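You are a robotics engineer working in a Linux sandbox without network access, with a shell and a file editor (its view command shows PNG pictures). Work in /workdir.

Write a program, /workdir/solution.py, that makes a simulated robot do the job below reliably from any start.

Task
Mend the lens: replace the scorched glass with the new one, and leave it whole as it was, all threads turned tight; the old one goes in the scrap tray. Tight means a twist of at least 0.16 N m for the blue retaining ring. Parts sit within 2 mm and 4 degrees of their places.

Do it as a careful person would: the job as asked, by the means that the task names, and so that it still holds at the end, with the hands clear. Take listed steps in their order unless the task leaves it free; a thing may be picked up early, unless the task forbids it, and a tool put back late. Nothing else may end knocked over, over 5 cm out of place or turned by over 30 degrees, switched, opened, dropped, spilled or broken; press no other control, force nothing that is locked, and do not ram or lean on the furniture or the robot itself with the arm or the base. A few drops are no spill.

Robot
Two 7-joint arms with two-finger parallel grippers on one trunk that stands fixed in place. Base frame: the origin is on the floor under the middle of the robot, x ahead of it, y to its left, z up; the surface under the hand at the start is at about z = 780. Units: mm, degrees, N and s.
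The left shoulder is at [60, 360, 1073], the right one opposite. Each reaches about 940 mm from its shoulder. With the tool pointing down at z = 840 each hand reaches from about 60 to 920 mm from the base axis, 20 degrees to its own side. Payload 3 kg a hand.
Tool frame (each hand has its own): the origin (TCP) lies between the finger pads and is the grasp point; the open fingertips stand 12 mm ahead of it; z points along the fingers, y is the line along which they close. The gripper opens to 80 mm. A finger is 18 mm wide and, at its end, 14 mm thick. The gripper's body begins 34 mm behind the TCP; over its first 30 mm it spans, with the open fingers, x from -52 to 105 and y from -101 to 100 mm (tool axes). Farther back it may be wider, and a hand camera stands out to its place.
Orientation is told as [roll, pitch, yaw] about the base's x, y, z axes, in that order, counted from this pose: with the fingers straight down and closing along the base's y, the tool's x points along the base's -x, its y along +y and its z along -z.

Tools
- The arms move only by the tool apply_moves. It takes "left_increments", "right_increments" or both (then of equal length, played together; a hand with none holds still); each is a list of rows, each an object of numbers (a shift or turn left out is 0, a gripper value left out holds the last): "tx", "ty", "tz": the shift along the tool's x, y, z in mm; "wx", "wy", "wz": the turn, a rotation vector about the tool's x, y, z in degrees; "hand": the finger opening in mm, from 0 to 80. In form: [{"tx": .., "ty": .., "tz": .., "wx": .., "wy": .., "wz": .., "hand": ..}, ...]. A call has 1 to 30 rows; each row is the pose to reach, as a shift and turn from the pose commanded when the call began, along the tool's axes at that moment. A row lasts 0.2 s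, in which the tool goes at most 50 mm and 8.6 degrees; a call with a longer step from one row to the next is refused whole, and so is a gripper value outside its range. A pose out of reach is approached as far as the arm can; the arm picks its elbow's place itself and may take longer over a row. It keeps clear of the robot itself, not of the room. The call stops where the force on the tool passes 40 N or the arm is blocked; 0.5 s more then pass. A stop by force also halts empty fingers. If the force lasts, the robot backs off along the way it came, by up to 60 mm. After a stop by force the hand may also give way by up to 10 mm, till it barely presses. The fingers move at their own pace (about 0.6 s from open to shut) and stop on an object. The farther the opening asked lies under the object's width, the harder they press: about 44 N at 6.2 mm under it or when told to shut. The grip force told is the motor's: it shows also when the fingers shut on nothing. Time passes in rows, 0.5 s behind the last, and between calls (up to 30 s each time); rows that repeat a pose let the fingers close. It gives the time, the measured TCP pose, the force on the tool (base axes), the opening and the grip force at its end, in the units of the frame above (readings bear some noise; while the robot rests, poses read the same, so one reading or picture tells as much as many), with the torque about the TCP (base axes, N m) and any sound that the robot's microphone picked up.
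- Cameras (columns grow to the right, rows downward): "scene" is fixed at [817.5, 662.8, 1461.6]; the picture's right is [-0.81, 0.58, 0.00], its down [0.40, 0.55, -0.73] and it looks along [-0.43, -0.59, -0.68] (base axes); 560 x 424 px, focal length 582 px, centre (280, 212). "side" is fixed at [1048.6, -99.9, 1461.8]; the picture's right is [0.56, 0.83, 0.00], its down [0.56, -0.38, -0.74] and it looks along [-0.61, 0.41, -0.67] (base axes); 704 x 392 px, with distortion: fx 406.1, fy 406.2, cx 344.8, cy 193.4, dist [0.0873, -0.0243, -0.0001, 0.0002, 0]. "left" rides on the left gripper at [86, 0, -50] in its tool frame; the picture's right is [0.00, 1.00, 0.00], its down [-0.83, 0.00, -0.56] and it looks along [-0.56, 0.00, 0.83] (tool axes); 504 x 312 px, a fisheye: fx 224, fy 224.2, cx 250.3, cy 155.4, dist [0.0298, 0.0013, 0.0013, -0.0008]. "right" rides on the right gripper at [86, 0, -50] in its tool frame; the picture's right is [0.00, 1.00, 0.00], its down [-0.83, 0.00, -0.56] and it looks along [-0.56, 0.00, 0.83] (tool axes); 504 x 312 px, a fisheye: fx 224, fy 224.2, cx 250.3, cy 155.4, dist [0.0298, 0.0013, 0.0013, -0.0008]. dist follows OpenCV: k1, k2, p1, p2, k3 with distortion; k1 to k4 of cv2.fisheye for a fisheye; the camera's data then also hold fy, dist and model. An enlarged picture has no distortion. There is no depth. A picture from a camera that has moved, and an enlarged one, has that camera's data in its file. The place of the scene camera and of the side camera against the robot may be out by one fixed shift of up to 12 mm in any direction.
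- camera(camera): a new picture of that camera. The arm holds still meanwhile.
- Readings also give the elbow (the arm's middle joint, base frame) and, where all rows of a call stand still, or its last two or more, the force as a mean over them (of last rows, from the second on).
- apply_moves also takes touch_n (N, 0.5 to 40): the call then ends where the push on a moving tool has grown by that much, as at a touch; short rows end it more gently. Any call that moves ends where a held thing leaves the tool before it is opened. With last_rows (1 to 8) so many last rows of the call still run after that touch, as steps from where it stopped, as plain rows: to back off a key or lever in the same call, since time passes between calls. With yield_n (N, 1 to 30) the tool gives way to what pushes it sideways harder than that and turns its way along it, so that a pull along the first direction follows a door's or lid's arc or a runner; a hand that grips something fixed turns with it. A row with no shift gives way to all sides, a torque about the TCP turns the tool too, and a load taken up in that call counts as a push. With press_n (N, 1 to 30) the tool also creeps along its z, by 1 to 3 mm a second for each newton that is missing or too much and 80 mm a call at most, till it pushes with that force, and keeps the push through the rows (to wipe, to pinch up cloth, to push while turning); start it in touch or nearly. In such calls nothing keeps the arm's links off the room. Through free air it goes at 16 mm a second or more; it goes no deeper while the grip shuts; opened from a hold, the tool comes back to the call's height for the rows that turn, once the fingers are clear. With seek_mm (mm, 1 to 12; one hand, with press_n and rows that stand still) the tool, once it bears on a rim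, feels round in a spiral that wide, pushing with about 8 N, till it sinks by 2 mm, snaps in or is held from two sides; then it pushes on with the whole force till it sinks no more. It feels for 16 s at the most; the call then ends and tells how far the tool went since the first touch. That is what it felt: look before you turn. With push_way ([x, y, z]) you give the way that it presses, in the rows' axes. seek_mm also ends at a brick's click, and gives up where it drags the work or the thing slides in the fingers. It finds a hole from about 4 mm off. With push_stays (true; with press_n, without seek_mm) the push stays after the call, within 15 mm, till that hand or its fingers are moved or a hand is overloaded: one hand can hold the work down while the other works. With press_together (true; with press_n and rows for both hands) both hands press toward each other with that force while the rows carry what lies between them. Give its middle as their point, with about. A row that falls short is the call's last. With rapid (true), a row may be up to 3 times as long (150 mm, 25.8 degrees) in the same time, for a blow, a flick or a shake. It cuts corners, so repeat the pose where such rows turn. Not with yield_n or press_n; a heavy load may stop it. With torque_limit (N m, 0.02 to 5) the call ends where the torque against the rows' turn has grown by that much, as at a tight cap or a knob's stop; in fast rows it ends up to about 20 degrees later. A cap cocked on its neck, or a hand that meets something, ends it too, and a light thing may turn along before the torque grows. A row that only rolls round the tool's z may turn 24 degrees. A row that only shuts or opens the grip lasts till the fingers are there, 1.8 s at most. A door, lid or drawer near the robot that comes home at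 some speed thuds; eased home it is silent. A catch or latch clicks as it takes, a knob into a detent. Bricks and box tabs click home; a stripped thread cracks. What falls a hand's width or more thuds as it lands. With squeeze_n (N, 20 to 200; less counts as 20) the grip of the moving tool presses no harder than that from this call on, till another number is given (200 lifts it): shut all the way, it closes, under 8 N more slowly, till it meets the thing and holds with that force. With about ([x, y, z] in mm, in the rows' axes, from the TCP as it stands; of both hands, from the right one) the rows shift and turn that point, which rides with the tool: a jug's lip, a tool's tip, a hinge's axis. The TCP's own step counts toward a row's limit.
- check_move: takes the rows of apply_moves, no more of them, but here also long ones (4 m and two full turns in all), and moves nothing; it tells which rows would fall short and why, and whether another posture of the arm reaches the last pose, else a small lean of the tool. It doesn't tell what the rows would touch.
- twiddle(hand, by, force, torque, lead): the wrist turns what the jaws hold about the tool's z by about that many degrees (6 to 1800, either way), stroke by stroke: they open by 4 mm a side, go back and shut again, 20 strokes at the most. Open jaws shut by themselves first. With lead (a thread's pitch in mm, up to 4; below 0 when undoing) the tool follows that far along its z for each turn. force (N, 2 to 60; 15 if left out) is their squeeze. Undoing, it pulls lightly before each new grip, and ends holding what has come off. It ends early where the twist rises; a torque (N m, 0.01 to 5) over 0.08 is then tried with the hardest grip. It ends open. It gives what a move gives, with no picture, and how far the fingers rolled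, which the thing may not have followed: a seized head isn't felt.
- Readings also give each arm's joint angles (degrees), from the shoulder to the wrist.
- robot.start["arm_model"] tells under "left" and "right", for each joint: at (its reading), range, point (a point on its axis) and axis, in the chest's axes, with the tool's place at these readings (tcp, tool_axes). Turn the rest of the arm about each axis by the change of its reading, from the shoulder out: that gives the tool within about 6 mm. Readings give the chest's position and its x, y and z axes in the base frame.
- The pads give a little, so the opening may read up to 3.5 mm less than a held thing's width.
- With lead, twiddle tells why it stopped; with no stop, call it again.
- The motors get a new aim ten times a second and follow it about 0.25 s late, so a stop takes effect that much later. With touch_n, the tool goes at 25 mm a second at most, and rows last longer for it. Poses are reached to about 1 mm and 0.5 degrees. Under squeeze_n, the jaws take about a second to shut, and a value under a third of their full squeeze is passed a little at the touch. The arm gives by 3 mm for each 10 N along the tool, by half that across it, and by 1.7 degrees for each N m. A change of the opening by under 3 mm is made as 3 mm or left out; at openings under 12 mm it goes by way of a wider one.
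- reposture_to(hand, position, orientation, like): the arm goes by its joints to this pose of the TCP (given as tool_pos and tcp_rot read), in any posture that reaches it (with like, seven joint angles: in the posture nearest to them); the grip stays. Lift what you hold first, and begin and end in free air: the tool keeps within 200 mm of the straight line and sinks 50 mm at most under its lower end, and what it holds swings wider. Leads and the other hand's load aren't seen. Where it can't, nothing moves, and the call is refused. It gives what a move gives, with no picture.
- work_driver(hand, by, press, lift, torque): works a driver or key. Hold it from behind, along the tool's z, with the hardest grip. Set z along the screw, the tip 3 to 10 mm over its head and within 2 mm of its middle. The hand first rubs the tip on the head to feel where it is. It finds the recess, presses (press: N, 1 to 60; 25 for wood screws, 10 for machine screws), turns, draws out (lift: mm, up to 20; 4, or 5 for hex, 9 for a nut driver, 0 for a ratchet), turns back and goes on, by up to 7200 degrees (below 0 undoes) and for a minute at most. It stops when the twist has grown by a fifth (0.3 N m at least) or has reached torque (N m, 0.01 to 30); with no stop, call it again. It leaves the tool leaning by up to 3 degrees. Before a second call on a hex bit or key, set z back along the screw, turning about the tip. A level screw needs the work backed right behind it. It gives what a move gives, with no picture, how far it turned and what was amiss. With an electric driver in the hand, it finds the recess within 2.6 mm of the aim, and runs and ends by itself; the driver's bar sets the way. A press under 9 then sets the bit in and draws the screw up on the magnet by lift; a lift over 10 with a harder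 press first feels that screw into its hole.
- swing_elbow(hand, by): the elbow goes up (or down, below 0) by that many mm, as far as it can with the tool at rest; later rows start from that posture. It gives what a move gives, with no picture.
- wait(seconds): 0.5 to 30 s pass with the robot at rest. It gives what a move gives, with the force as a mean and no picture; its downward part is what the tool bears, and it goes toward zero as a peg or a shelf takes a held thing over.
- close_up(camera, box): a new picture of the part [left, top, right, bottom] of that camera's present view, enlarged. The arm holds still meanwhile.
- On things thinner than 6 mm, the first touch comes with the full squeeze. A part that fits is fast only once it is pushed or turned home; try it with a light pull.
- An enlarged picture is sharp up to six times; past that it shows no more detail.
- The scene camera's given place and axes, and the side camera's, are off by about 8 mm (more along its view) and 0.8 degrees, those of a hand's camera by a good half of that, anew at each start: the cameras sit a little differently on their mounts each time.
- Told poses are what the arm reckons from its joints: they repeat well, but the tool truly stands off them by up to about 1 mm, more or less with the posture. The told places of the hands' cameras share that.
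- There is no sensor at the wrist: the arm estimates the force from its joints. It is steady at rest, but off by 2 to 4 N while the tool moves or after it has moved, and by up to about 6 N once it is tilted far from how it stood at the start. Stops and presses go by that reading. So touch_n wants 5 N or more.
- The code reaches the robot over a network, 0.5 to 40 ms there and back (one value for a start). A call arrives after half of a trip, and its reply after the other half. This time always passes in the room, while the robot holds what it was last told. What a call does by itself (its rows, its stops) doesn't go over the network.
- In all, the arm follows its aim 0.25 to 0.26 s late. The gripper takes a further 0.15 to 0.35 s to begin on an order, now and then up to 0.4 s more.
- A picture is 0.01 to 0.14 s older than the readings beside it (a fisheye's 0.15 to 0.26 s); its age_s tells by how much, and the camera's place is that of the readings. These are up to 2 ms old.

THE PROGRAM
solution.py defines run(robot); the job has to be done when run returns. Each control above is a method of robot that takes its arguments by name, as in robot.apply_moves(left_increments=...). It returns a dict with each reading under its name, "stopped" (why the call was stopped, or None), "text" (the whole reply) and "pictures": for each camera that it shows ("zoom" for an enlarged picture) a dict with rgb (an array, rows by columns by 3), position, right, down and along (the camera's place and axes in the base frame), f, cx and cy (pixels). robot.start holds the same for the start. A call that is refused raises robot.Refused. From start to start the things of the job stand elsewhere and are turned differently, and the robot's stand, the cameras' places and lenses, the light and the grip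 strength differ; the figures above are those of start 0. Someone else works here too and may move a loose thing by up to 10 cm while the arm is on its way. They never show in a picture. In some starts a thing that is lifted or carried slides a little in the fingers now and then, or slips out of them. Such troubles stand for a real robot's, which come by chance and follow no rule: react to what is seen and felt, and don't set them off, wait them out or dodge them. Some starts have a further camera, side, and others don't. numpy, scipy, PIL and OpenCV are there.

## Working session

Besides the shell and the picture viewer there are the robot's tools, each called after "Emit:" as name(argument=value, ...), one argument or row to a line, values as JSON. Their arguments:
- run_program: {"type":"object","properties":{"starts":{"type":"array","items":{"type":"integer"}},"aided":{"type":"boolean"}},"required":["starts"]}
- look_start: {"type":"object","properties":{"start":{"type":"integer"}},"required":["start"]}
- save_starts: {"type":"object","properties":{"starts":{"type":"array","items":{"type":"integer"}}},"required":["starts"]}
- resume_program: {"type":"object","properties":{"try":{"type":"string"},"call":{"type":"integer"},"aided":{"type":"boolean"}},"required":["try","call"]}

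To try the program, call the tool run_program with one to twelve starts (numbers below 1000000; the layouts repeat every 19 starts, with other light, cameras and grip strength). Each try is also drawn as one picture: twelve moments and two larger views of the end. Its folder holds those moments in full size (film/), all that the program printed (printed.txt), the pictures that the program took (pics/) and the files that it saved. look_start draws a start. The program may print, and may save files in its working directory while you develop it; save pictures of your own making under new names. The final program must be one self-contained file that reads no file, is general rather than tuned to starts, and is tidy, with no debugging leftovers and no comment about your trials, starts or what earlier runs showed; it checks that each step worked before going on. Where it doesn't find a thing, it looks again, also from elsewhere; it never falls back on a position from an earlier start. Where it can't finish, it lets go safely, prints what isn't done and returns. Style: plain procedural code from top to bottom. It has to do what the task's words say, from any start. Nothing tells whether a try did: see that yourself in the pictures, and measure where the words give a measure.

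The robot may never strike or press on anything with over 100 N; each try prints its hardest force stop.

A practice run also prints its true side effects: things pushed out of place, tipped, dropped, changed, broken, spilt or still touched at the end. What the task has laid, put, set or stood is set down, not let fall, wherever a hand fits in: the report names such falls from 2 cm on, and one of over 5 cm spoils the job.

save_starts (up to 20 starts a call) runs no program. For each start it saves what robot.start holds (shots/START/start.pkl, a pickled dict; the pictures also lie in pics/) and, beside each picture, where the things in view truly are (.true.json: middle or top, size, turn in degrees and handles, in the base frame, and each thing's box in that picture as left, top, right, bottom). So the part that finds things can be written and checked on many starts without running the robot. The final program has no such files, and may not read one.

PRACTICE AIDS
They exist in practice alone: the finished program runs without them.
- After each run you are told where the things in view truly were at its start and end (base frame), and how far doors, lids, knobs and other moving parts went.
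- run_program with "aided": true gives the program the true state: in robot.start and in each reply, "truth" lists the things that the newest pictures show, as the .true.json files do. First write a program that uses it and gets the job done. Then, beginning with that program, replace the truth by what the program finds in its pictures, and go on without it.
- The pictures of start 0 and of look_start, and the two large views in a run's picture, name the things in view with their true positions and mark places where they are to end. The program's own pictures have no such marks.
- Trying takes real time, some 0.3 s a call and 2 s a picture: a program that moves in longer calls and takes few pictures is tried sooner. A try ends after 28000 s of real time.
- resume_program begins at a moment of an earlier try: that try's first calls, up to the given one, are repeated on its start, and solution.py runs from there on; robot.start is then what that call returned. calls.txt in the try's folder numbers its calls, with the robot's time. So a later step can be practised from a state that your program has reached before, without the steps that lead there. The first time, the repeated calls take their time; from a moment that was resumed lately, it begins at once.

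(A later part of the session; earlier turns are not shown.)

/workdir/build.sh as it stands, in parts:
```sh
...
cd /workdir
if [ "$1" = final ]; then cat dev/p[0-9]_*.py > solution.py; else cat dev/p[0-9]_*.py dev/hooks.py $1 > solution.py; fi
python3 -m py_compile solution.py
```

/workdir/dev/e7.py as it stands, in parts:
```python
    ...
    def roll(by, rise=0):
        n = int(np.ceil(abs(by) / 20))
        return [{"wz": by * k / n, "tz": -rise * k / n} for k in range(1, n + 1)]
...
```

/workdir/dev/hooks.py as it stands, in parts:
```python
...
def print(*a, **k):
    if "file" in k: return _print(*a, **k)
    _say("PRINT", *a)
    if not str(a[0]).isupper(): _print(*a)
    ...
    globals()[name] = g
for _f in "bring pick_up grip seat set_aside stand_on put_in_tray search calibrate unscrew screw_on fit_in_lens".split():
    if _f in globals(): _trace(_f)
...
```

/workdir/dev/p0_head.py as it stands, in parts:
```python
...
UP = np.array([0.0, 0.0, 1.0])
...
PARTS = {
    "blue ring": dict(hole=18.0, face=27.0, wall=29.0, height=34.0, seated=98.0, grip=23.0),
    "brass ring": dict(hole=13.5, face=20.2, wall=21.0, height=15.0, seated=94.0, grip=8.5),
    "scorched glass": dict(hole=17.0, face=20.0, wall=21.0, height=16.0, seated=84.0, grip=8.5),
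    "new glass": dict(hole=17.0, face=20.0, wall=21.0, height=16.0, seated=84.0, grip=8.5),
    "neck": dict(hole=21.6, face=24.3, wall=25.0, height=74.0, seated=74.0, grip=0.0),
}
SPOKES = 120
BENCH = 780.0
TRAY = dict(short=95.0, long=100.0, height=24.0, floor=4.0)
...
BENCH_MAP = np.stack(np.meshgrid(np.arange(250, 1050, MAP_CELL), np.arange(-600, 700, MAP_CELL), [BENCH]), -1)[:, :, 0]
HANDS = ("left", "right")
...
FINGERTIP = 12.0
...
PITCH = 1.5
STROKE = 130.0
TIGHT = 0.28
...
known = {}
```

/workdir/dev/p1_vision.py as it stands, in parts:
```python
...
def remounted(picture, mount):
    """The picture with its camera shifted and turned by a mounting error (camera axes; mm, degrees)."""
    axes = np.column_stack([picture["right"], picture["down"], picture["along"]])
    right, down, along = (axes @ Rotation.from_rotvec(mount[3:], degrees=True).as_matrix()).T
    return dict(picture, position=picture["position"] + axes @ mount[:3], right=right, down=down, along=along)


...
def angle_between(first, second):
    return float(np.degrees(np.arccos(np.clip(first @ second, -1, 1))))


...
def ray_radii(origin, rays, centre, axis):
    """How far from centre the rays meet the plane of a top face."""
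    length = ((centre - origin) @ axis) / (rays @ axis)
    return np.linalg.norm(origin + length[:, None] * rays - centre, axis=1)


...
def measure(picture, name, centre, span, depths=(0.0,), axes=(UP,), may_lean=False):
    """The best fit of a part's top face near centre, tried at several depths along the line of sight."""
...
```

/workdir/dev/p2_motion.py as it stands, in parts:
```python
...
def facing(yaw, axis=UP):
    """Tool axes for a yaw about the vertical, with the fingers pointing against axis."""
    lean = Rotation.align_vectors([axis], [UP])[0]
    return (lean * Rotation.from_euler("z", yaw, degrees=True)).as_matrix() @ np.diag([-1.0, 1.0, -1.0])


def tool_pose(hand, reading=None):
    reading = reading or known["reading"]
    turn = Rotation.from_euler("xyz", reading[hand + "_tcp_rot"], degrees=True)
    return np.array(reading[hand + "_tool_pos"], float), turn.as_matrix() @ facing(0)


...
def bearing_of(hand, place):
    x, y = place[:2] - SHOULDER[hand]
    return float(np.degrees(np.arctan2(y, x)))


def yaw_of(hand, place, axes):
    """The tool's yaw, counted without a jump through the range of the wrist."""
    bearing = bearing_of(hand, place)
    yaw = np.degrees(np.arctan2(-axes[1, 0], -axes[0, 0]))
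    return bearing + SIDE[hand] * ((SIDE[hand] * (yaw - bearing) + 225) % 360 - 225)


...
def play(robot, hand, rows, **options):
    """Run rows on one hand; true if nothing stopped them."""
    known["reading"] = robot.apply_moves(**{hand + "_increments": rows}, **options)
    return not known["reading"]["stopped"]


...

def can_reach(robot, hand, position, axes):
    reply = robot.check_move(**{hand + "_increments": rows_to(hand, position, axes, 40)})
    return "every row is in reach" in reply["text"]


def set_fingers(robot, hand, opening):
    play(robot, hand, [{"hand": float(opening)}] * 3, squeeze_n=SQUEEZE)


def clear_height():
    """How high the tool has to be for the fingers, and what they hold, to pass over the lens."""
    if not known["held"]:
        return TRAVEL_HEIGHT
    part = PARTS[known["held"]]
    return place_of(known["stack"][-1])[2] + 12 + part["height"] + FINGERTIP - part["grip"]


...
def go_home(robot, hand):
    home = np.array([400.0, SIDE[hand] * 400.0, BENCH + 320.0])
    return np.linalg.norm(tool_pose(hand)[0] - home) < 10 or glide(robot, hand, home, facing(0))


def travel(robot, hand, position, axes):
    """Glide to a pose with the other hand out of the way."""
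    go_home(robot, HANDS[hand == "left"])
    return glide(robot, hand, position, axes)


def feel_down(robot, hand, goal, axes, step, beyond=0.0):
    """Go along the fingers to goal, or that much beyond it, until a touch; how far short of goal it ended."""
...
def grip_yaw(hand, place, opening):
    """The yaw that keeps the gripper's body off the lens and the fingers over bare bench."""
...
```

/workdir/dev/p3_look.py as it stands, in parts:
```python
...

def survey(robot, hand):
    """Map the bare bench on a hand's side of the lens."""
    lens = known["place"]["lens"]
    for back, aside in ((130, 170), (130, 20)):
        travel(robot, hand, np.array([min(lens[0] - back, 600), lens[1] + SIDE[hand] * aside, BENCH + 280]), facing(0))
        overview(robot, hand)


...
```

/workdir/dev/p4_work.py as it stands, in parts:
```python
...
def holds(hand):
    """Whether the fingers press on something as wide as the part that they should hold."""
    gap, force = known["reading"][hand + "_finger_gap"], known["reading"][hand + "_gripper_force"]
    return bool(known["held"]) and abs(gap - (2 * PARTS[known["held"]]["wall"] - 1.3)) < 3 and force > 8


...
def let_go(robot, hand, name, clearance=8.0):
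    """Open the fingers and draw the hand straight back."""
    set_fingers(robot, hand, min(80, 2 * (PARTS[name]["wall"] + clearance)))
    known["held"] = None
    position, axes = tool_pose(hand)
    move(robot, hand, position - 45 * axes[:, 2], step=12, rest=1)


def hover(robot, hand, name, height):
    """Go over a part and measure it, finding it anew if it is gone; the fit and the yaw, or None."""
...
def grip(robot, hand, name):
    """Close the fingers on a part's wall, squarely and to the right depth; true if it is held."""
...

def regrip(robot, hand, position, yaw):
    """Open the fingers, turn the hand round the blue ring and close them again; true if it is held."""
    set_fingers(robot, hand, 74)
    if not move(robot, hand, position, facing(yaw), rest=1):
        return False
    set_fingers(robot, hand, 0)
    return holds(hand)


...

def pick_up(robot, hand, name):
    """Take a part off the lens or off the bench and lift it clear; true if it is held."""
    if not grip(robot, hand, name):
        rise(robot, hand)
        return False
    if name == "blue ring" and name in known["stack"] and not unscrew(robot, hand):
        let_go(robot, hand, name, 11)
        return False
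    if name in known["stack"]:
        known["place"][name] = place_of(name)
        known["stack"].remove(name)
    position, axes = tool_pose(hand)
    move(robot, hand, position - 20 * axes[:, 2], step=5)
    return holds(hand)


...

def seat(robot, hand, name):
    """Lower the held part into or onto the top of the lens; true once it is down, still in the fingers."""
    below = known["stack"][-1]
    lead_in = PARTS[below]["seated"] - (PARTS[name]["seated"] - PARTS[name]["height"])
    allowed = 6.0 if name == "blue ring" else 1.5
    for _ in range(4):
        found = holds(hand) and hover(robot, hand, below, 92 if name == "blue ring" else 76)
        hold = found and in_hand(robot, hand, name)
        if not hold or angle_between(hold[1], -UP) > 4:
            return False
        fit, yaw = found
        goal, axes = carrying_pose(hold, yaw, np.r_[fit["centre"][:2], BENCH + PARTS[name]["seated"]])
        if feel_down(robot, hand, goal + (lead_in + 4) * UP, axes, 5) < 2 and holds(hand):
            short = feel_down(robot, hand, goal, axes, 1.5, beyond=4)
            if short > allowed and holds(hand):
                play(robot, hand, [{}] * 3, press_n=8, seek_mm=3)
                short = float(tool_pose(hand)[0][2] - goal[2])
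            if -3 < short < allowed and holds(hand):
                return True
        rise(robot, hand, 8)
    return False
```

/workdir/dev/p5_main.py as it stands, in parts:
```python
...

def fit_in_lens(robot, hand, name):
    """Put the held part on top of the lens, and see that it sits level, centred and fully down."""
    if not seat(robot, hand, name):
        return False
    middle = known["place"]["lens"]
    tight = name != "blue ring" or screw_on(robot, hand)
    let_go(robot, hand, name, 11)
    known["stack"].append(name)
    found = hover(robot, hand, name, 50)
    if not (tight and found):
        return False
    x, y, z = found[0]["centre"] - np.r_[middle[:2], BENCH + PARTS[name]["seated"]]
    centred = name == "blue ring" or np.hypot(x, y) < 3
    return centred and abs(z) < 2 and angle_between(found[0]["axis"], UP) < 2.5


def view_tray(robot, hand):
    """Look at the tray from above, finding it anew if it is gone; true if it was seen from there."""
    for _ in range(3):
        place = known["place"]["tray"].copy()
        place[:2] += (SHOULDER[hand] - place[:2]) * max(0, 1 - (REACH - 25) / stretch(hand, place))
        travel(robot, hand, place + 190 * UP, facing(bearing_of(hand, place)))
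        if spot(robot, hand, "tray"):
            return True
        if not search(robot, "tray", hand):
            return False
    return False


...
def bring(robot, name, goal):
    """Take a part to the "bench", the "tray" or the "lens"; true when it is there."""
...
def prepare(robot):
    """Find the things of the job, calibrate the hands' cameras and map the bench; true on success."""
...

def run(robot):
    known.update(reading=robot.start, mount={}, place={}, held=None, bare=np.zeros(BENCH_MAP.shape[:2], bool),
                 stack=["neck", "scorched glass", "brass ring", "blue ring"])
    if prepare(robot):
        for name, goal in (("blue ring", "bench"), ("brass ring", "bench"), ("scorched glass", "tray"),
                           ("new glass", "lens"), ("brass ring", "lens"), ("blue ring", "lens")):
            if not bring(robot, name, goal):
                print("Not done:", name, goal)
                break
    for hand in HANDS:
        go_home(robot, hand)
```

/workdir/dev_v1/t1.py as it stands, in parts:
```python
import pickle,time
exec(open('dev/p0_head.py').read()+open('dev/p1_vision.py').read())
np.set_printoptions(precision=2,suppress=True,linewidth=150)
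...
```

```bash
cd /workdir && cat > dev/t5.py <<'E'
import sys, pickle, re, numpy as np
sys.path.insert(0,'/workdir')
src=''.join(open(f'/workdir/dev/{f}').read() for f in ('p0_head.py','p1_vision.py'))
exec(src)
np.set_printoptions(precision=2,suppress=True,linewidth=200)
truth={1:(734,122),3:(771,82),4:(771,-51),5:(654,57),6:(737,-37),7:(637,223),8:(777,145),9:(714,152)}
for s in truth:
    log=open(f'/workdir/runs/012_start{s}/log.txt').read()
    for m in re.finditer(r'> calibrate (\w+)(.*?)< calibrate',log,re.S):
        views=[]
        for n in re.findall(r'(\d+) +< measure blue ring fit',m.group(2)):
            a,k=pickle.load(open(f'/workdir/runs/012_start{s}/m_{int(n):03d}.pkl','rb'))
            fit=measure(*a,**k); views.append(dict(fit,picture=a[0]))
        out=[]
        for w in (1.0,0.4):
            def misfit(values):
                misses=[]
                for view in views:
                    told,true=view['picture'],remounted(view['picture'],values[:6])
                    turn=sum(np.outer(told[key],true[key]) for key in ('right','down','along'))
                    for rays,key in zip(view['rays'],('hole','face')):
                        misses.append(ray_radii(true['position'],rays@turn,np.r_[values[6:],878],UP)-PARTS['blue ring'][key])
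                return np.r_[values[:3]/8,values[3:6]/0.4,w*0.5*np.arcsinh(np.concatenate(misses)/0.5)]
            r=least_squares(misfit,np.r_[np.zeros(6),np.mean([v['centre'][:2] for v in views],0)])
            out.append((r.x[:6],r.x[6:]-truth[s],np.percentile(np.abs(r.fun[6:])/w,90).round(2)))
        print(s,m.group(1)[0],*[x for o in out for x in o])
E
python3 dev/t5.py
```

```text
1 r [ 2.35 -2.84  2.88 -0.11 -0.15 -0.08] [ 0.31 -0.13] 0.33 [ 2.22 -2.77  2.88 -0.09 -0.11 -0.08] [ 0.31 -0.14] 0.33
1 l [ 2.92 -0.83 -0.43 -0.2   0.31  0.13] [ 1.72 -0.43] 0.3 [ 3.11 -0.74 -0.4  -0.16  0.24  0.14] [ 1.72 -0.43] 0.31
3 r [ -3.49  -0.23 -10.56   0.36   0.04   0.02] [-0.05 -0.34] 0.54 [ -3.38  -0.42 -10.54   0.3    0.02   0.02] [-0.05 -0.32] 0.53
3 l [-0.3   6.28 -4.22  0.7   0.32  0.19] [-0.12 -0.77] 0.24 [-0.11  5.95 -4.29  0.58  0.26  0.17] [-0.12 -0.78] 0.26
4 l [-5.59 -4.51 -9.56 -0.17 -0.11 -0.33] [ 0.29 -1.12] 0.57 [-5.38 -4.42 -9.53 -0.13 -0.19 -0.15] [ 0.19 -1.29] 0.58
4 r [ -1.82   5.98 -13.81  -0.25   0.09   0.14] [-0.43 -0.86] 0.38 [ -1.82   6.09 -13.72  -0.21   0.1    0.08] [-0.43 -0.85] 0.37
5 r [ -0.98   4.6  -11.28  -0.34   0.02  -0.03] [-0.26  0.1 ] 0.29 [ -0.93   4.76 -11.22  -0.29   0.    -0.  ] [-0.26  0.09] 0.29
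5 l [-3.47  1.55  6.96 -0.21  0.23  0.06] [0.72 0.86] 0.49 [-3.24  1.66  6.95 -0.16  0.14  0.09] [0.72 0.85] 0.47
6 l [ 3.8   1.68 -8.26 -0.13 -0.7  -0.45] [ 0.52 -0.15] 0.2 [ 3.41  1.73 -8.24 -0.11 -0.57 -0.4 ] [ 0.51 -0.16] 0.23
6 r [ 1.41  1.   -2.66  0.4  -0.11 -0.23] [-0.33 -1.18] 0.45 [ 1.45  0.81 -2.67  0.32 -0.12 -0.11] [-0.31 -1.18] 0.47
7 r [ 3.99  3.6  -1.26  0.73  0.24 -0.01] [-0.18 -0.35] 0.36 [ 4.27  3.18 -1.31  0.59  0.15  0.06] [-0.11 -0.34] 0.36
7 l [ 3.02  0.11 -4.49  0.32 -0.11 -0.04] [-1.47 -0.68] 0.19 [ 2.92 -0.04 -4.52  0.27 -0.07 -0.05] [-1.47 -0.68] 0.19
8 r [  1.06   1.19 -10.62   0.06   0.39   0.28] [ 1.24 -0.28] 0.6 [  1.42   1.19 -10.6    0.06   0.33   0.22] [ 1.16 -0.15] 0.59
8 l [ 7.76  0.36 -4.45  0.22  0.08  0.05] [1.15 0.84] 0.22 [ 7.75  0.24 -4.46  0.19  0.09  0.03] [1.15 0.84] 0.23
9 r [ 4.06  3.12 -6.96  0.67  0.24  0.31] [ 0.42 -0.07] 0.58 [ 4.09  2.72 -6.97  0.55  0.25  0.17] [0.32 0.09] 0.63
9 l [ 1.66 -0.61 -4.1   0.09  0.    0.01] [1.07 1.06] 0.17 [ 1.64 -0.64 -4.1   0.08  0.01  0.  ] [1.07 1.06] 0.17
```

```bash
cd /workdir && cp -r dev dev_v2 && python3 - <<'E'
import re
def sub(path, old, new):
    s=open(path).read(); assert s.count(old)==1,(path,old,s.count(old)); open(path,'w').write(s.replace(old,new))
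sub('dev/p0_head.py','seated=98.0, grip=23.0','seated=98.0, grip=15.5')

sub('dev/p2_motion.py','''def can_reach(''','''def roll(robot, hand, yaw, height, turn_step=8.0, **options):
    """Turn the upright tool on its own axis to a yaw and a height; true if nothing stopped it."""
    position, axes = tool_pose(hand)
    turn, sink = yaw_of(hand, position, axes) - yaw, position[2] - height
    count = int(np.clip(np.ceil(abs(turn) / turn_step), 1, 29))
    rows = [{"wz": float(turn * row / count), "tz": float(sink * row / count)} for row in range(1, count + 1)]
    return play(robot, hand, rows + rows[-1:], **options)


def can_reach(''')

s=open('dev/p3_look.py').read()
a=s.index('    def misfit(values):\n        misses = [values[:3] / 4'); b=s.index('def survey')
s=s[:a]+'''    def rim_misses(values):
        misses = []
        for view in views:
            told, true = view["picture"], remounted(view["picture"], values[:6])
            turn = sum(np.outer(told[key], true[key]) for key in ("right", "down", "along"))
            for rays, key in zip(view["rays"], ("hole", "face")):
                radii = ray_radii(true["position"], rays @ turn, np.r_[values[6:], ring[2]], UP)
                misses.append(radii - PARTS["blue ring"][key])
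        return np.concatenate(misses)

    def misfit(values):
        return np.r_[values[:3] / 8, values[3:6] / 0.4, np.arcsinh(2 * rim_misses(values)) / 4]

    values = least_squares(misfit, np.r_[np.zeros(6), guess[:2]]).x
    known["place"]["lens"] = np.r_[values[6:], ring[2]]
    if np.percentile(np.abs(rim_misses(values)), 90) > 1.2:
        return False
    known["mount"][hand] = values[:6]
    return True


'''+s[b:]
open('dev/p3_look.py','w').write(s)

s=open('dev/p4_work.py').read()
a=s.index('def regrip('); b=s.index('def pick_up(')
s=s[:a]+'''def regrip(robot, hand, yaw, height):
    """Open the fingers, turn the hand round the blue ring and close them again; true if it is held."""
    set_fingers(robot, hand, 74)
    if not roll(robot, hand, yaw, height):
        return False
    set_fingers(robot, hand, 0)
    return holds(hand)


def unscrew(robot, hand):
    """Turn the gripped blue ring, stroke by stroke, until a light pull lifts it; true if it is then held."""
    position = tool_pose(hand)[0]
    bearing, height = bearing_of(hand, position), position[2]
    for _ in range(12):
        height += PITCH * STROKE / 360
        if not roll(robot, hand, bearing + STROKE / 2, height):
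            return False
        play(robot, hand, [{"tz": -float(lift)} for lift in range(1, 10)], touch_n=8)
        if tool_pose(hand)[0][2] > height + 5 and known["reading"][hand + "_contact_force"][2] > -10:
            return holds(hand)
        if not regrip(robot, hand, bearing - STROKE / 2, height):
            return False
    return False


def twist_of(robot, hand):
    """Twist the blue ring a little further and let it go; the torque that the hand loses by that."""
    play(robot, hand, [{"wz": 1.5}, {"wz": 3.0}, {"wz": 3.0}])
    twisting = known["reading"][hand + "_moment"][2]
    set_fingers(robot, hand, 74)
    return twisting - known["reading"][hand + "_moment"][2]


def screw_on(robot, hand):
    """Turn the gripped blue ring on, stroke by stroke, until it is tight; true if it is."""
    position = tool_pose(hand)[0]
    bearing, height = bearing_of(hand, position), position[2]
    lowest = BENCH + PARTS["blue ring"]["seated"] + FINGERTIP - PARTS["blue ring"]["grip"]
    for _ in range(24):
        height = max(lowest, height - PITCH * STROKE / 360)
        if not roll(robot, hand, bearing - STROKE / 2, height - 1, 5, torque_limit=0.32):
            if not holds(hand):
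                return False
            if twist_of(robot, hand) > TIGHT:
                return True
        if not regrip(robot, hand, bearing + STROKE / 2, height):
            return False
    return False


'''+s[b:]
s=s.replace('hover(robot, hand, below, 92 if name == "blue ring" else 76)','hover(robot, hand, below, 107 if name == "blue ring" else 76)')
s=s.replace('''def seat(robot''','''def put_back(robot, hand):
    """Lower the held part where it was taken from until it touches, and let go."""
    name = known["held"]
    place = known["place"][name]
    axes = facing(grip_yaw(hand, place, 2 * PARTS[name]["wall"] + 14))
    travel(robot, hand, np.r_[place[:2], clear_height()], axes)
    feel_down(robot, hand, np.r_[place[:2], BENCH + FINGERTIP], axes, 3)
    let_go(robot, hand, name, 5.5)


def seat(robot''')
open('dev/p4_work.py','w').write(s)

s=open('dev/p5_main.py').read()
a=s.index('def fit_in_lens('); b=s.index('def view_tray(')
s=s[:a]+'''def tighten(robot, hand):
    """Take the blue ring afresh on the lens, screw it tight and let go; true if it is tight."""
    for _ in range(3):
        tight = grip(robot, hand, "blue ring") and screw_on(robot, hand)
        if known["held"]:
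            let_go(robot, hand, "blue ring", 11)
        if tight:
            return True
    return False


def fit_in_lens(robot, hand, name):
    """Put the held part on top of the lens, and see that it sits level, centred and fully down."""
    if not seat(robot, hand, name):
        return False
    middle = known["place"]["lens"]
    let_go(robot, hand, name, 11)
    known["stack"].append(name)
    found = (name != "blue ring" or tighten(robot, hand)) and hover(robot, hand, name, 50)
    if not found:
        return False
    x, y, z = found[0]["centre"] - np.r_[middle[:2], BENCH + PARTS[name]["seated"]]
    centred = name == "blue ring" or np.hypot(x, y) < 3
    return centred and abs(z) < 2 and angle_between(found[0]["axis"], UP) < 2.5


'''+s[b:]
a=s.index('def run(robot)')
s=s[:a]+'''def run(robot):
    known.update(reading=robot.start, mount={}, place={}, held=None, bare=np.zeros(BENCH_MAP.shape[:2], bool),
                 stack=["neck", "scorched glass", "brass ring", "blue ring"])
    steps = list(STEPS)
    try:
        ready = prepare(robot)
        while ready and steps and bring(robot, *steps[0][:2]):
            steps.pop(0)
    except robot.Refused as refusal:
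        print("The robot refused a call:", refusal)
    if steps:
        print("Not done:", "; ".join(words for _, _, words in steps))
    else:
        print("The lens is mended, and the scorched glass is in the scrap tray.")
    for hand in HANDS:
        if holds(hand):
            put_back(robot, hand)
    known["held"] = None
    for hand in HANDS:
        go_home(robot, hand)
'''
open('dev/p5_main.py','w').write(s)
sub('dev/p0_head.py','''SPOKES = 120
''','''STEPS = (
    ("blue ring", "bench", "unscrew the blue retaining ring"),
    ("brass ring", "bench", "take off the brass pressure ring"),
    ("scorched glass", "tray", "put the scorched glass in the scrap tray"),
    ("new glass", "lens", "set the new glass in the barrel"),
    ("brass ring", "lens", "put the brass pressure ring back"),
    ("blue ring", "lens", "screw the blue retaining ring tight"),
)
SPOKES = 120
''')
sub('dev/hooks.py','unscrew screw_on fit_in_lens','unscrew screw_on fit_in_lens tighten put_back')
E
./build.sh && cat rep.sh
```

```text
#!/bin/bash
# compact report of unusual things in a run's log
for d in "$@"; do echo "== $d"; grep -v '\. apply' $d/log.txt | grep 'False\|None\|EVENT\|PRINT\|twist_of' | grep -v 'spot scene\|spot side\|find_tray' | cut -c1-170 | head -${N:-14}; done
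```

Emit:
run_program(
  starts=[29,30,31,32,33,34,35,36,19,21],
)

```text
start 29: the program ran to its end; ended at 559 s after 296 calls; force stops 0; side effects: none; picture: runs/018_start29/film.png
truly, at the start (base frame, mm): lens barrel middle [799.0, 88.0, 817.0], turned -79.0 degrees; new glass middle [684.0, 131.0, 788.0], turned -156.0 degrees; brass pressure ring middle [799.0, 88.0, 866.0], turned -79.0 degrees; blue retaining ring middle [799.0, 88.0, 861.0], turned -79.0 degrees; scorched glass middle [799.0, 88.0, 856.0], turned -79.0 degrees; lens scrap top [710.0, -70.0, 784.0], turned -90.0 degrees; scrap tray middle [710.0, -70.0, 792.0], turned -90.0 degrees; white optics pad middle [715.0, 215.0, 782.0], turned -90.0 degrees
truly, at the end (base frame, mm): lens barrel middle [799.0, 88.0, 817.0], turned -79.0 degrees; new glass middle [799.0, 87.0, 856.0], turned -130.0 degrees; brass pressure ring middle [799.0, 87.0, 866.0], turned -109.0 degrees; blue retaining ring middle [799.0, 88.0, 861.0], turned -109.0 degrees; scorched glass middle [708.0, -71.0, 792.0], turned -98.0 degrees; lens scrap top [710.0, -70.0, 784.0], turned -90.0 degrees
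truly, parts that move: keyboard drawer slides from 0 (shut) to 240 (open) mm: 0 at the start, 0 to 0 on the way, 0 at the end; gauge plunger slides from 0 (shut) to 10 (open) mm: -0 at the start, -0 to -0 on the way, -0 at the end; blue reset button slides from 0 (shut) to 2 (open) mm: -0 at the start, -0 to -0 on the way, -0 at the end; grade dial turns from -45 (shut) to 45 (open) degrees: -45 at the start, -45 to -45 on the way, -45 at the end; extractor switch turns from -40 (shut) to 40 (open) degrees: 40 at the start, 40 to 40 on the way, 40 at the end; gauge needle turns from 0 (shut) to 342 (open) degrees: -0 at the start, -0 to -0 on the way, -0 at the end
The lens is mended, and the scorched glass is in the scrap tray.

start 30: the program ran to its end; ended at 618 s after 346 calls; force stops 0; side effects: none; picture: runs/018_start30/film.png
truly, at the start (base frame, mm): lens barrel middle [675.0, 32.0, 817.0], turned -77.0 degrees; new glass middle [731.0, 174.0, 788.0], turned -45.0 degrees; brass pressure ring middle [675.0, 32.0, 866.0], turned -77.0 degrees; blue retaining ring middle [675.0, 32.0, 861.0], turned -77.0 degrees; scorched glass middle [675.0, 32.0, 856.0], turned -77.0 degrees; lens scrap top [610.0, -120.0, 784.0], turned -90.0 degrees; scrap tray middle [610.0, -120.0, 792.0], turned -90.0 degrees; white optics pad middle [615.0, 165.0, 782.0], turned -90.0 degrees
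truly, at the end (base frame, mm): lens barrel middle [674.0, 32.0, 817.0], turned -78.0 degrees; new glass middle [674.0, 32.0, 856.0], turned 77.0 degrees; brass pressure ring middle [674.0, 32.0, 866.0], turned -84.0 degrees; blue retaining ring middle [674.0, 32.0, 861.0], turned -134.0 degrees; scorched glass middle [609.0, -124.0, 792.0], turned -87.0 degrees; lens scrap top [610.0, -120.0, 784.0], turned -90.0 degrees; white optics pad middle [615.0, 165.0, 782.0], turned -90.0 degrees
truly, parts that move: blue reset button slides from 0 (shut) to 2 (open) mm: -0 at the start, -0 to -0 on the way, -0 at the end; keyboard drawer slides from 0 (shut) to 240 (open) mm: 0 at the start, 0 to 0 on the way, 0 at the end; grade dial turns from -45 (shut) to 45 (open) degrees: -45 at the start, -45 to -45 on the way, -45 at the end; gauge plunger slides from 0 (shut) to 10 (open) mm: -0 at the start, -0 to -0 on the way, -0 at the end; extractor switch turns from -40 (shut) to 40 (open) degrees: 40 at the start, 40 to 40 on the way, 40 at the end; bench scale tare button slides from 0 (shut) to 2 (open) mm: -0 at the start, -0 to -0 on the way, -0 at the end; gauge needle turns from 0 (shut) to 342 (open) degrees: -0 at the start, -0 to -0 on the way, -0 at the end
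The lens is mended, and the scorched glass is in the scrap tray.

start 31: the program ran to its end; ended at 557 s after 296 calls; force stops 0; side effects: none; picture: runs/018_start31/film.png
truly, at the start (base frame, mm): lens barrel middle [674.0, 33.0, 817.0], turned -128.0 degrees; new glass middle [679.0, 266.0, 788.0], turned 163.0 degrees; brass pressure ring middle [674.0, 33.0, 866.0], turned -128.0 degrees; blue retaining ring middle [674.0, 33.0, 861.0], turned -128.0 degrees; scorched glass middle [674.0, 33.0, 856.0], turned -128.0 degrees; lens scrap top [610.0, -120.0, 784.0], turned -90.0 degrees; scrap tray middle [610.0, -120.0, 792.0], turned -90.0 degrees; white optics pad middle [615.0, 165.0, 782.0], turned -90.0 degrees
truly, at the end (base frame, mm): lens barrel middle [674.0, 33.0, 817.0], turned -128.0 degrees; new glass middle [674.0, 33.0, 856.0], turned -163.0 degrees; brass pressure ring middle [674.0, 32.0, 866.0], turned -146.0 degrees; blue retaining ring middle [674.0, 33.0, 861.0], turned 121.0 degrees; scorched glass middle [609.0, -120.0, 792.0], turned -132.0 degrees; lens scrap top [610.0, -120.0, 784.0], turned -90.0 degrees; white optics pad middle [615.0, 165.0, 782.0], turned -90.0 degrees
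truly, parts that move: blue reset button slides from 0 (shut) to 2 (open) mm: -0 at the start, -0 to -0 on the way, -0 at the end; keyboard drawer slides from 0 (shut) to 240 (open) mm: 0 at the start, 0 to 0 on the way, 0 at the end; grade dial turns from -45 (shut) to 45 (open) degrees: -45 at the start, -45 to -45 on the way, -45 at the end; gauge plunger slides from 0 (shut) to 10 (open) mm: -0 at the start, -0 to -0 on the way, -0 at the end; extractor switch turns from -40 (shut) to 40 (open) degrees: 40 at the start, 40 to 40 on the way, 40 at the end; bench scale tare button slides from 0 (shut) to 2 (open) mm: -0 at the start, -0 to -0 on the way, -0 at the end; gauge needle turns from 0 (shut) to 342 (open) degrees: -0 at the start, -0 to -0 on the way, -0 at the end
The lens is mended, and the scorched glass is in the scrap tray.

start 32: the program ran to its end; ended at 547 s after 291 calls; force stops 0; side effects: none; picture: runs/018_start32/film.png
truly, at the start (base frame, mm): lens barrel middle [646.0, -27.0, 817.0], turned -98.0 degrees; new glass middle [717.0, 87.0, 793.0], turned -152.0 degrees; brass pressure ring middle [646.0, -27.0, 866.0], turned -98.0 degrees; blue retaining ring middle [646.0, -27.0, 861.0], turned -98.0 degrees; scorched glass middle [646.0, -27.0, 856.0], turned -98.0 degrees; lens scrap top [660.0, -170.0, 784.0], turned -90.0 degrees; scrap tray middle [660.0, -170.0, 792.0], turned -90.0 degrees; white optics pad middle [734.0, 120.0, 782.0], turned -91.0 degrees; blue reset button middle [888.0, 319.0, 826.0], slid to -0.0 (shut 0.0, open 2.0); grade dial middle [885.0, 378.0, 834.0], turned to -45.0 degrees (shut -45.0, open 45.0); extractor switch middle [885.0, 442.0, 834.0], turned to 40.0 degrees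 (shut -40.0, open 40.0); ink pad middle [950.0, 160.0, 788.0], turned -90.0 degrees; keyboard drawer middle [708.0, 280.0, 650.0], slid to 0.0 (shut 0.0, open 240.0)
truly, at the end (base frame, mm): lens barrel middle [646.0, -27.0, 817.0], turned -98.0 degrees; new glass middle [645.0, -27.0, 856.0], turned -69.0 degrees; brass pressure ring middle [645.0, -27.0, 866.0], turned -159.0 degrees; blue retaining ring middle [646.0, -27.0, 861.0], turned -158.0 degrees; scorched glass middle [660.0, -172.0, 792.0], turned -65.0 degrees; lens scrap top [660.0, -170.0, 784.0], turned -90.0 degrees
truly, parts that move: blue reset button slides from 0 (shut) to 2 (open) mm: -0 at the start, -0 to -0 on the way, -0 at the end; grade dial turns from -45 (shut) to 45 (open) degrees: -45 at the start, -45 to -45 on the way, -45 at the end; extractor switch turns from -40 (shut) to 40 (open) degrees: 40 at the start, 40 to 40 on the way, 40 at the end; keyboard drawer slides from 0 (shut) to 240 (open) mm: 0 at the start, 0 to 0 on the way, 0 at the end; gauge needle turns from 0 (shut) to 342 (open) degrees: -0 at the start, -0 to -0 on the way, -0 at the end; gauge plunger slides from 0 (shut) to 10 (open) mm: -0 at the start, -0 to -0 on the way, -0 at the end
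The lens is mended, and the scorched glass is in the scrap tray.

start 33: the program ran to its end; ended at 535 s after 277 calls; force stops 0; side effects: none; picture: runs/018_start33/film.png
truly, at the start (base frame, mm): lens barrel middle [713.0, 20.0, 817.0], turned -54.0 degrees; new glass middle [808.0, 182.0, 788.0], turned 150.0 degrees; brass pressure ring middle [713.0, 20.0, 866.0], turned -54.0 degrees; blue retaining ring middle [713.0, 20.0, 861.0], turned -54.0 degrees; scorched glass middle [713.0, 20.0, 856.0], turned -54.0 degrees; lens scrap top [660.0, -120.0, 784.0], turned -90.0 degrees; scrap tray middle [660.0, -120.0, 792.0], turned -90.0 degrees; white optics pad middle [665.0, 165.0, 782.0], turned -90.0 degrees; blue reset button middle [888.0, 369.0, 826.0], slid to -0.0 (shut 0.0, open 2.0); grade dial middle [885.0, 428.0, 834.0], turned to -45.0 degrees (shut -45.0, open 45.0); extractor switch middle [885.0, 492.0, 834.0], turned to 40.0 degrees (shut -40.0, open 40.0)
truly, at the end (base frame, mm): lens barrel middle [714.0, 20.0, 817.0], turned -53.0 degrees; new glass middle [714.0, 20.0, 856.0], turned 136.0 degrees; brass pressure ring middle [714.0, 20.0, 866.0], turned -54.0 degrees; blue retaining ring middle [714.0, 20.0, 861.0], turned -123.0 degrees; scorched glass middle [659.0, -122.0, 792.0], turned -57.0 degrees; lens scrap top [660.0, -120.0, 784.0], turned -90.0 degrees
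truly, parts that move: blue reset button slides from 0 (shut) to 2 (open) mm: -0 at the start, -0 to -0 on the way, -0 at the end; grade dial turns from -45 (shut) to 45 (open) degrees: -45 at the start, -45 to -45 on the way, -45 at the end; extractor switch turns from -40 (shut) to 40 (open) degrees: 40 at the start, 40 to 40 on the way, 40 at the end; gauge needle turns from 0 (shut) to 342 (open) degrees: -0 at the start, -0 to -0 on the way, -0 at the end; gauge plunger slides from 0 (shut) to 10 (open) mm: -0 at the start, -0 to -0 on the way, -0 at the end; keyboard drawer slides from 0 (shut) to 240 (open) mm: 0 at the start, 0 to 0 on the way, 0 at the end; bench scale tare button slides from 0 (shut) to 2 (open) mm: -0 at the start, -0 to -0 on the way, -0 at the end
The lens is mended, and the scorched glass is in the scrap tray.

start 34: the program ran to its end; ended at 571 s after 303 calls; force stops 0; side effects: none; picture: runs/018_start34/film.png
truly, at the start (base frame, mm): lens barrel middle [516.0, 81.0, 817.0], turned -109.0 degrees; new glass middle [511.0, 321.0, 788.0], turned 50.0 degrees; brass pressure ring middle [516.0, 81.0, 866.0], turned -109.0 degrees; blue retaining ring middle [516.0, 81.0, 861.0], turned -109.0 degrees; scorched glass middle [516.0, 81.0, 856.0], turned -109.0 degrees; lens scrap top [510.0, -70.0, 784.0], turned -90.0 degrees; scrap tray middle [510.0, -70.0, 792.0], turned -90.0 degrees; blue reset button middle [738.0, 419.0, 826.0], slid to -0.0 (shut 0.0, open 2.0); white optics pad middle [515.0, 215.0, 782.0], turned -90.0 degrees; grade dial middle [735.0, 478.0, 834.0], turned to -45.0 degrees (shut -45.0, open 45.0); enamel mug middle [860.0, -270.0, 910.0], turned 110.0 degrees; extractor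 switch middle [735.0, 542.0, 834.0], turned to 40.0 degrees (shut -40.0, open 40.0); ink pad middle [800.0, 260.0, 788.0], turned -90.0 degrees; rubber stamp middle [830.0, 359.0, 819.0], turned -90.0 degrees; small cleaning brush middle [840.0, 450.0, 797.0], turned -90.0 degrees; white lot card middle [755.0, 90.0, 781.0], turned -87.0 degrees
truly, at the end (base frame, mm): lens barrel middle [517.0, 82.0, 817.0], turned -109.0 degrees; new glass middle [517.0, 82.0, 856.0], turned 14.0 degrees; brass pressure ring middle [517.0, 82.0, 866.0], turned -59.0 degrees; blue retaining ring middle [517.0, 82.0, 861.0], turned -149.0 degrees; scorched glass middle [507.0, -72.0, 792.0], turned -26.0 degrees; lens scrap top [510.0, -70.0, 784.0], turned -90.0 degrees; white optics pad middle [515.0, 215.0, 782.0], turned -90.0 degrees; grade dial middle [735.0, 478.0, 834.0], turned to -45.0 degrees (shut -45.0, open 45.0); blue reset button middle [738.0, 419.0, 826.0], slid to -0.0 (shut 0.0, open 2.0); extractor switch middle [735.0, 542.0, 834.0], turned to 40.0 degrees (shut -40.0, open 40.0)
truly, parts that move: blue reset button slides from 0 (shut) to 2 (open) mm: -0 at the start, -0 to -0 on the way, -0 at the end; grade dial turns from -45 (shut) to 45 (open) degrees: -45 at the start, -45 to -45 on the way, -45 at the end; extractor switch turns from -40 (shut) to 40 (open) degrees: 40 at the start, 40 to 40 on the way, 40 at the end; keyboard drawer slides from 0 (shut) to 240 (open) mm: 0 at the start, 0 to 0 on the way, 0 at the end; gauge plunger slides from 0 (shut) to 10 (open) mm: -0 at the start, -0 to -0 on the way, -0 at the end; bench scale tare button slides from 0 (shut) to 2 (open) mm: -0 at the start, -0 to -0 on the way, -0 at the end; gauge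 needle turns from 0 (shut) to 342 (open) degrees: -0 at the start, -0 to -0 on the way, -0 at the end
The lens is mended, and the scorched glass is in the scrap tray.

start 35: the program ran to its end; ended at 528 s after 286 calls; force stops 0; side effects: none; picture: runs/018_start35/film.png
truly, at the start (base frame, mm): lens barrel middle [734.0, -52.0, 817.0], turned -100.0 degrees; new glass middle [704.0, 91.0, 788.0], turned 42.0 degrees; brass pressure ring middle [734.0, -52.0, 866.0], turned -100.0 degrees; blue retaining ring middle [734.0, -52.0, 861.0], turned -100.0 degrees; scorched glass middle [734.0, -52.0, 856.0], turned -100.0 degrees; lens scrap top [610.0, -170.0, 784.0], turned -90.0 degrees; white optics pad middle [615.0, 115.0, 782.0], turned -90.0 degrees; blue reset button middle [838.0, 319.0, 826.0], slid to -0.0 (shut 0.0, open 2.0); grade dial middle [835.0, 378.0, 834.0], turned to -45.0 degrees (shut -45.0, open 45.0); scrap tray middle [610.0, -170.0, 792.0], turned -90.0 degrees; ink pad middle [900.0, 160.0, 788.0], turned -90.0 degrees; rubber stamp middle [930.0, 259.0, 819.0], turned -90.0 degrees; extractor switch middle [835.0, 443.0, 834.0], turned to 40.0 degrees (shut -40.0, open 40.0); white lot card middle [855.0, -10.0, 781.0], turned -87.0 degrees; small cleaning brush middle [940.0, 350.0, 797.0], turned -90.0 degrees; keyboard drawer middle [658.0, 280.0, 650.0], slid to 0.0 (shut 0.0, open 240.0)
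truly, at the end (base frame, mm): lens barrel middle [735.0, -53.0, 817.0], turned -100.0 degrees; new glass middle [734.0, -52.0, 856.0], turned 107.0 degrees; brass pressure ring middle [733.0, -52.0, 866.0], turned -110.0 degrees; blue retaining ring middle [735.0, -53.0, 861.0], turned -139.0 degrees; scorched glass middle [610.0, -171.0, 792.0], turned -120.0 degrees; lens scrap top [610.0, -170.0, 784.0], turned -90.0 degrees; scrap tray middle [610.0, -170.0, 792.0], turned -90.0 degrees
truly, parts that move: blue reset button slides from 0 (shut) to 2 (open) mm: -0 at the start, -0 to -0 on the way, -0 at the end; grade dial turns from -45 (shut) to 45 (open) degrees: -45 at the start, -45 to -45 on the way, -45 at the end; extractor switch turns from -40 (shut) to 40 (open) degrees: 40 at the start, 40 to 40 on the way, 40 at the end; keyboard drawer slides from 0 (shut) to 240 (open) mm: 0 at the start, 0 to 0 on the way, 0 at the end; gauge plunger slides from 0 (shut) to 10 (open) mm: -0 at the start, -0 to -0 on the way, -0 at the end; gauge needle turns from 0 (shut) to 342 (open) degrees: -0 at the start, -0 to -0 on the way, -0 at the end
The lens is mended, and the scorched glass is in the scrap tray.

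start 36: the program ran to its end; ended at 540 s after 284 calls; force stops 0; side effects: none; picture: runs/018_start36/film.png
truly, at the start (base frame, mm): lens barrel middle [732.0, 27.0, 817.0], turned -82.0 degrees; new glass middle [594.0, -44.0, 788.0], turned -52.0 degrees; brass pressure ring middle [732.0, 27.0, 866.0], turned -82.0 degrees; blue retaining ring middle [732.0, 27.0, 861.0], turned -82.0 degrees; scorched glass middle [732.0, 27.0, 856.0], turned -82.0 degrees; lens scrap top [610.0, -220.0, 784.0], turned -90.0 degrees; scrap tray middle [610.0, -220.0, 792.0], turned -90.0 degrees; grade dial middle [835.0, 328.0, 834.0], turned to -45.0 degrees (shut -45.0, open 45.0); blue reset button middle [838.0, 269.0, 826.0], slid to -0.0 (shut 0.0, open 2.0); extractor switch middle [835.0, 392.0, 834.0], turned to 40.0 degrees (shut -40.0, open 40.0); white optics pad middle [615.0, 65.0, 782.0], turned -90.0 degrees
truly, at the end (base frame, mm): lens barrel middle [732.0, 27.0, 817.0], turned -82.0 degrees; new glass middle [732.0, 27.0, 856.0], turned -127.0 degrees; brass pressure ring middle [731.0, 27.0, 866.0], turned -78.0 degrees; blue retaining ring middle [732.0, 27.0, 861.0], turned -42.0 degrees; scorched glass middle [608.0, -221.0, 792.0], turned -113.0 degrees; lens scrap top [610.0, -220.0, 784.0], turned -90.0 degrees; scrap tray middle [610.0, -220.0, 792.0], turned -90.0 degrees
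truly, parts that move: grade dial turns from -45 (shut) to 45 (open) degrees: -45 at the start, -45 to -45 on the way, -45 at the end; blue reset button slides from 0 (shut) to 2 (open) mm: -0 at the start, -0 to -0 on the way, -0 at the end; extractor switch turns from -40 (shut) to 40 (open) degrees: 40 at the start, 40 to 40 on the way, 40 at the end; keyboard drawer slides from 0 (shut) to 240 (open) mm: 0 at the start, 0 to 0 on the way, 0 at the end; bench scale tare button slides from 0 (shut) to 2 (open) mm: -0 at the start, -0 to -0 on the way, -0 at the end; gauge plunger slides from 0 (shut) to 10 (open) mm: -0 at the start, -0 to -0 on the way, -0 at the end; gauge needle turns from 0 (shut) to 342 (open) degrees: -0 at the start, -0 to -0 on the way, -0 at the end
The lens is mended, and the scorched glass is in the scrap tray.

start 19: the program ran to its end; ended at 543 s after 294 calls; force stops 0; side effects: none; picture: runs/018_start19/film.png
truly, at the start (base frame, mm): lens barrel middle [697.0, 294.0, 817.0], turned -85.0 degrees; new glass middle [587.0, 269.0, 793.0], turned 157.0 degrees; brass pressure ring middle [697.0, 294.0, 866.0], turned -85.0 degrees; blue retaining ring middle [697.0, 294.0, 861.0], turned -85.0 degrees; scorched glass middle [697.0, 294.0, 856.0], turned -85.0 degrees; lens scrap top [631.0, 47.0, 784.0], turned 54.0 degrees; scrap tray middle [631.0, 47.0, 792.0], turned 54.0 degrees; white optics pad middle [557.0, 292.0, 782.0], turned -72.0 degrees; white lot card middle [805.0, 140.0, 781.0], turned -87.0 degrees; enamel mug middle [910.0, -220.0, 910.0], turned 110.0 degrees
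truly, at the end (base frame, mm): lens barrel middle [697.0, 294.0, 817.0], turned -86.0 degrees; new glass middle [697.0, 294.0, 856.0], turned 150.0 degrees; brass pressure ring middle [698.0, 294.0, 866.0], turned -84.0 degrees; blue retaining ring middle [697.0, 294.0, 861.0], turned -173.0 degrees; scorched glass middle [630.0, 49.0, 792.0], turned -102.0 degrees; lens scrap top [631.0, 47.0, 784.0], turned 54.0 degrees; white optics pad middle [557.0, 292.0, 782.0], turned -72.0 degrees
truly, parts that move: blue reset button slides from 0 (shut) to 2 (open) mm: -0 at the start, -0 to -0 on the way, -0 at the end; keyboard drawer slides from 0 (shut) to 240 (open) mm: 0 at the start, 0 to 0 on the way, 0 at the end; grade dial turns from -45 (shut) to 45 (open) degrees: -45 at the start, -45 to -45 on the way, -45 at the end; extractor switch turns from -40 (shut) to 40 (open) degrees: 40 at the start, 40 to 40 on the way, 40 at the end; bench scale tare button slides from 0 (shut) to 2 (open) mm: -0 at the start, -0 to -0 on the way, -0 at the end; gauge plunger slides from 0 (shut) to 10 (open) mm: -0 at the start, -0 to -0 on the way, -0 at the end
The lens is mended, and the scorched glass is in the scrap tray.

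start 21: the program ran to its end; ended at 609 s after 326 calls; force stops 0; side effects: none; picture: runs/018_start21/film.png
truly, at the start (base frame, mm): lens barrel middle [779.0, -42.0, 817.0], turned -80.0 degrees; new glass middle [805.0, 182.0, 791.0], turned 137.0 degrees; brass pressure ring middle [779.0, -42.0, 866.0], turned -80.0 degrees; blue retaining ring middle [779.0, -42.0, 861.0], turned -80.0 degrees; scorched glass middle [779.0, -42.0, 856.0], turned -80.0 degrees; lens scrap top [660.0, -170.0, 784.0], turned -90.0 degrees; white optics pad middle [788.0, 133.0, 782.0], turned -119.0 degrees; scrap tray middle [660.0, -170.0, 792.0], turned -90.0 degrees; blue reset button middle [888.0, 319.0, 826.0], slid to -0.0 (shut 0.0, open 2.0); grade dial middle [885.0, 378.0, 834.0], turned to -45.0 degrees (shut -45.0, open 45.0); extractor switch middle [885.0, 442.0, 834.0], turned to 40.0 degrees (shut -40.0, open 40.0); ink pad middle [950.0, 160.0, 788.0], turned -90.0 degrees; rubber stamp middle [980.0, 259.0, 819.0], turned -90.0 degrees; keyboard drawer middle [708.0, 280.0, 650.0], slid to 0.0 (shut 0.0, open 240.0); small cleaning brush middle [990.0, 350.0, 797.0], turned -90.0 degrees; white lot card middle [905.0, -10.0, 781.0], turned -87.0 degrees
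truly, at the end (base frame, mm): lens barrel middle [779.0, -42.0, 817.0], turned -80.0 degrees; new glass middle [778.0, -42.0, 856.0], turned 37.0 degrees; brass pressure ring middle [778.0, -42.0, 866.0], turned -105.0 degrees; blue retaining ring middle [779.0, -42.0, 861.0], turned -172.0 degrees; scorched glass middle [659.0, -171.0, 792.0], turned -91.0 degrees; lens scrap top [660.0, -170.0, 784.0], turned -90.0 degrees
truly, parts that move: blue reset button slides from 0 (shut) to 2 (open) mm: -0 at the start, -0 to -0 on the way, -0 at the end; grade dial turns from -45 (shut) to 45 (open) degrees: -45 at the start, -45 to -45 on the way, -45 at the end; extractor switch turns from -40 (shut) to 40 (open) degrees: 40 at the start, 40 to 40 on the way, 40 at the end; keyboard drawer slides from 0 (shut) to 240 (open) mm: 0 at the start, 0 to 0 on the way, 0 at the end; gauge plunger slides from 0 (shut) to 10 (open) mm: -0 at the start, -0 to -0 on the way, -0 at the end; bench scale tare button slides from 0 (shut) to 2 (open) mm: -0 at the start, -0 to -0 on the way, -0 at the end
The lens is mended, and the scorched glass is in the scrap tray.
```

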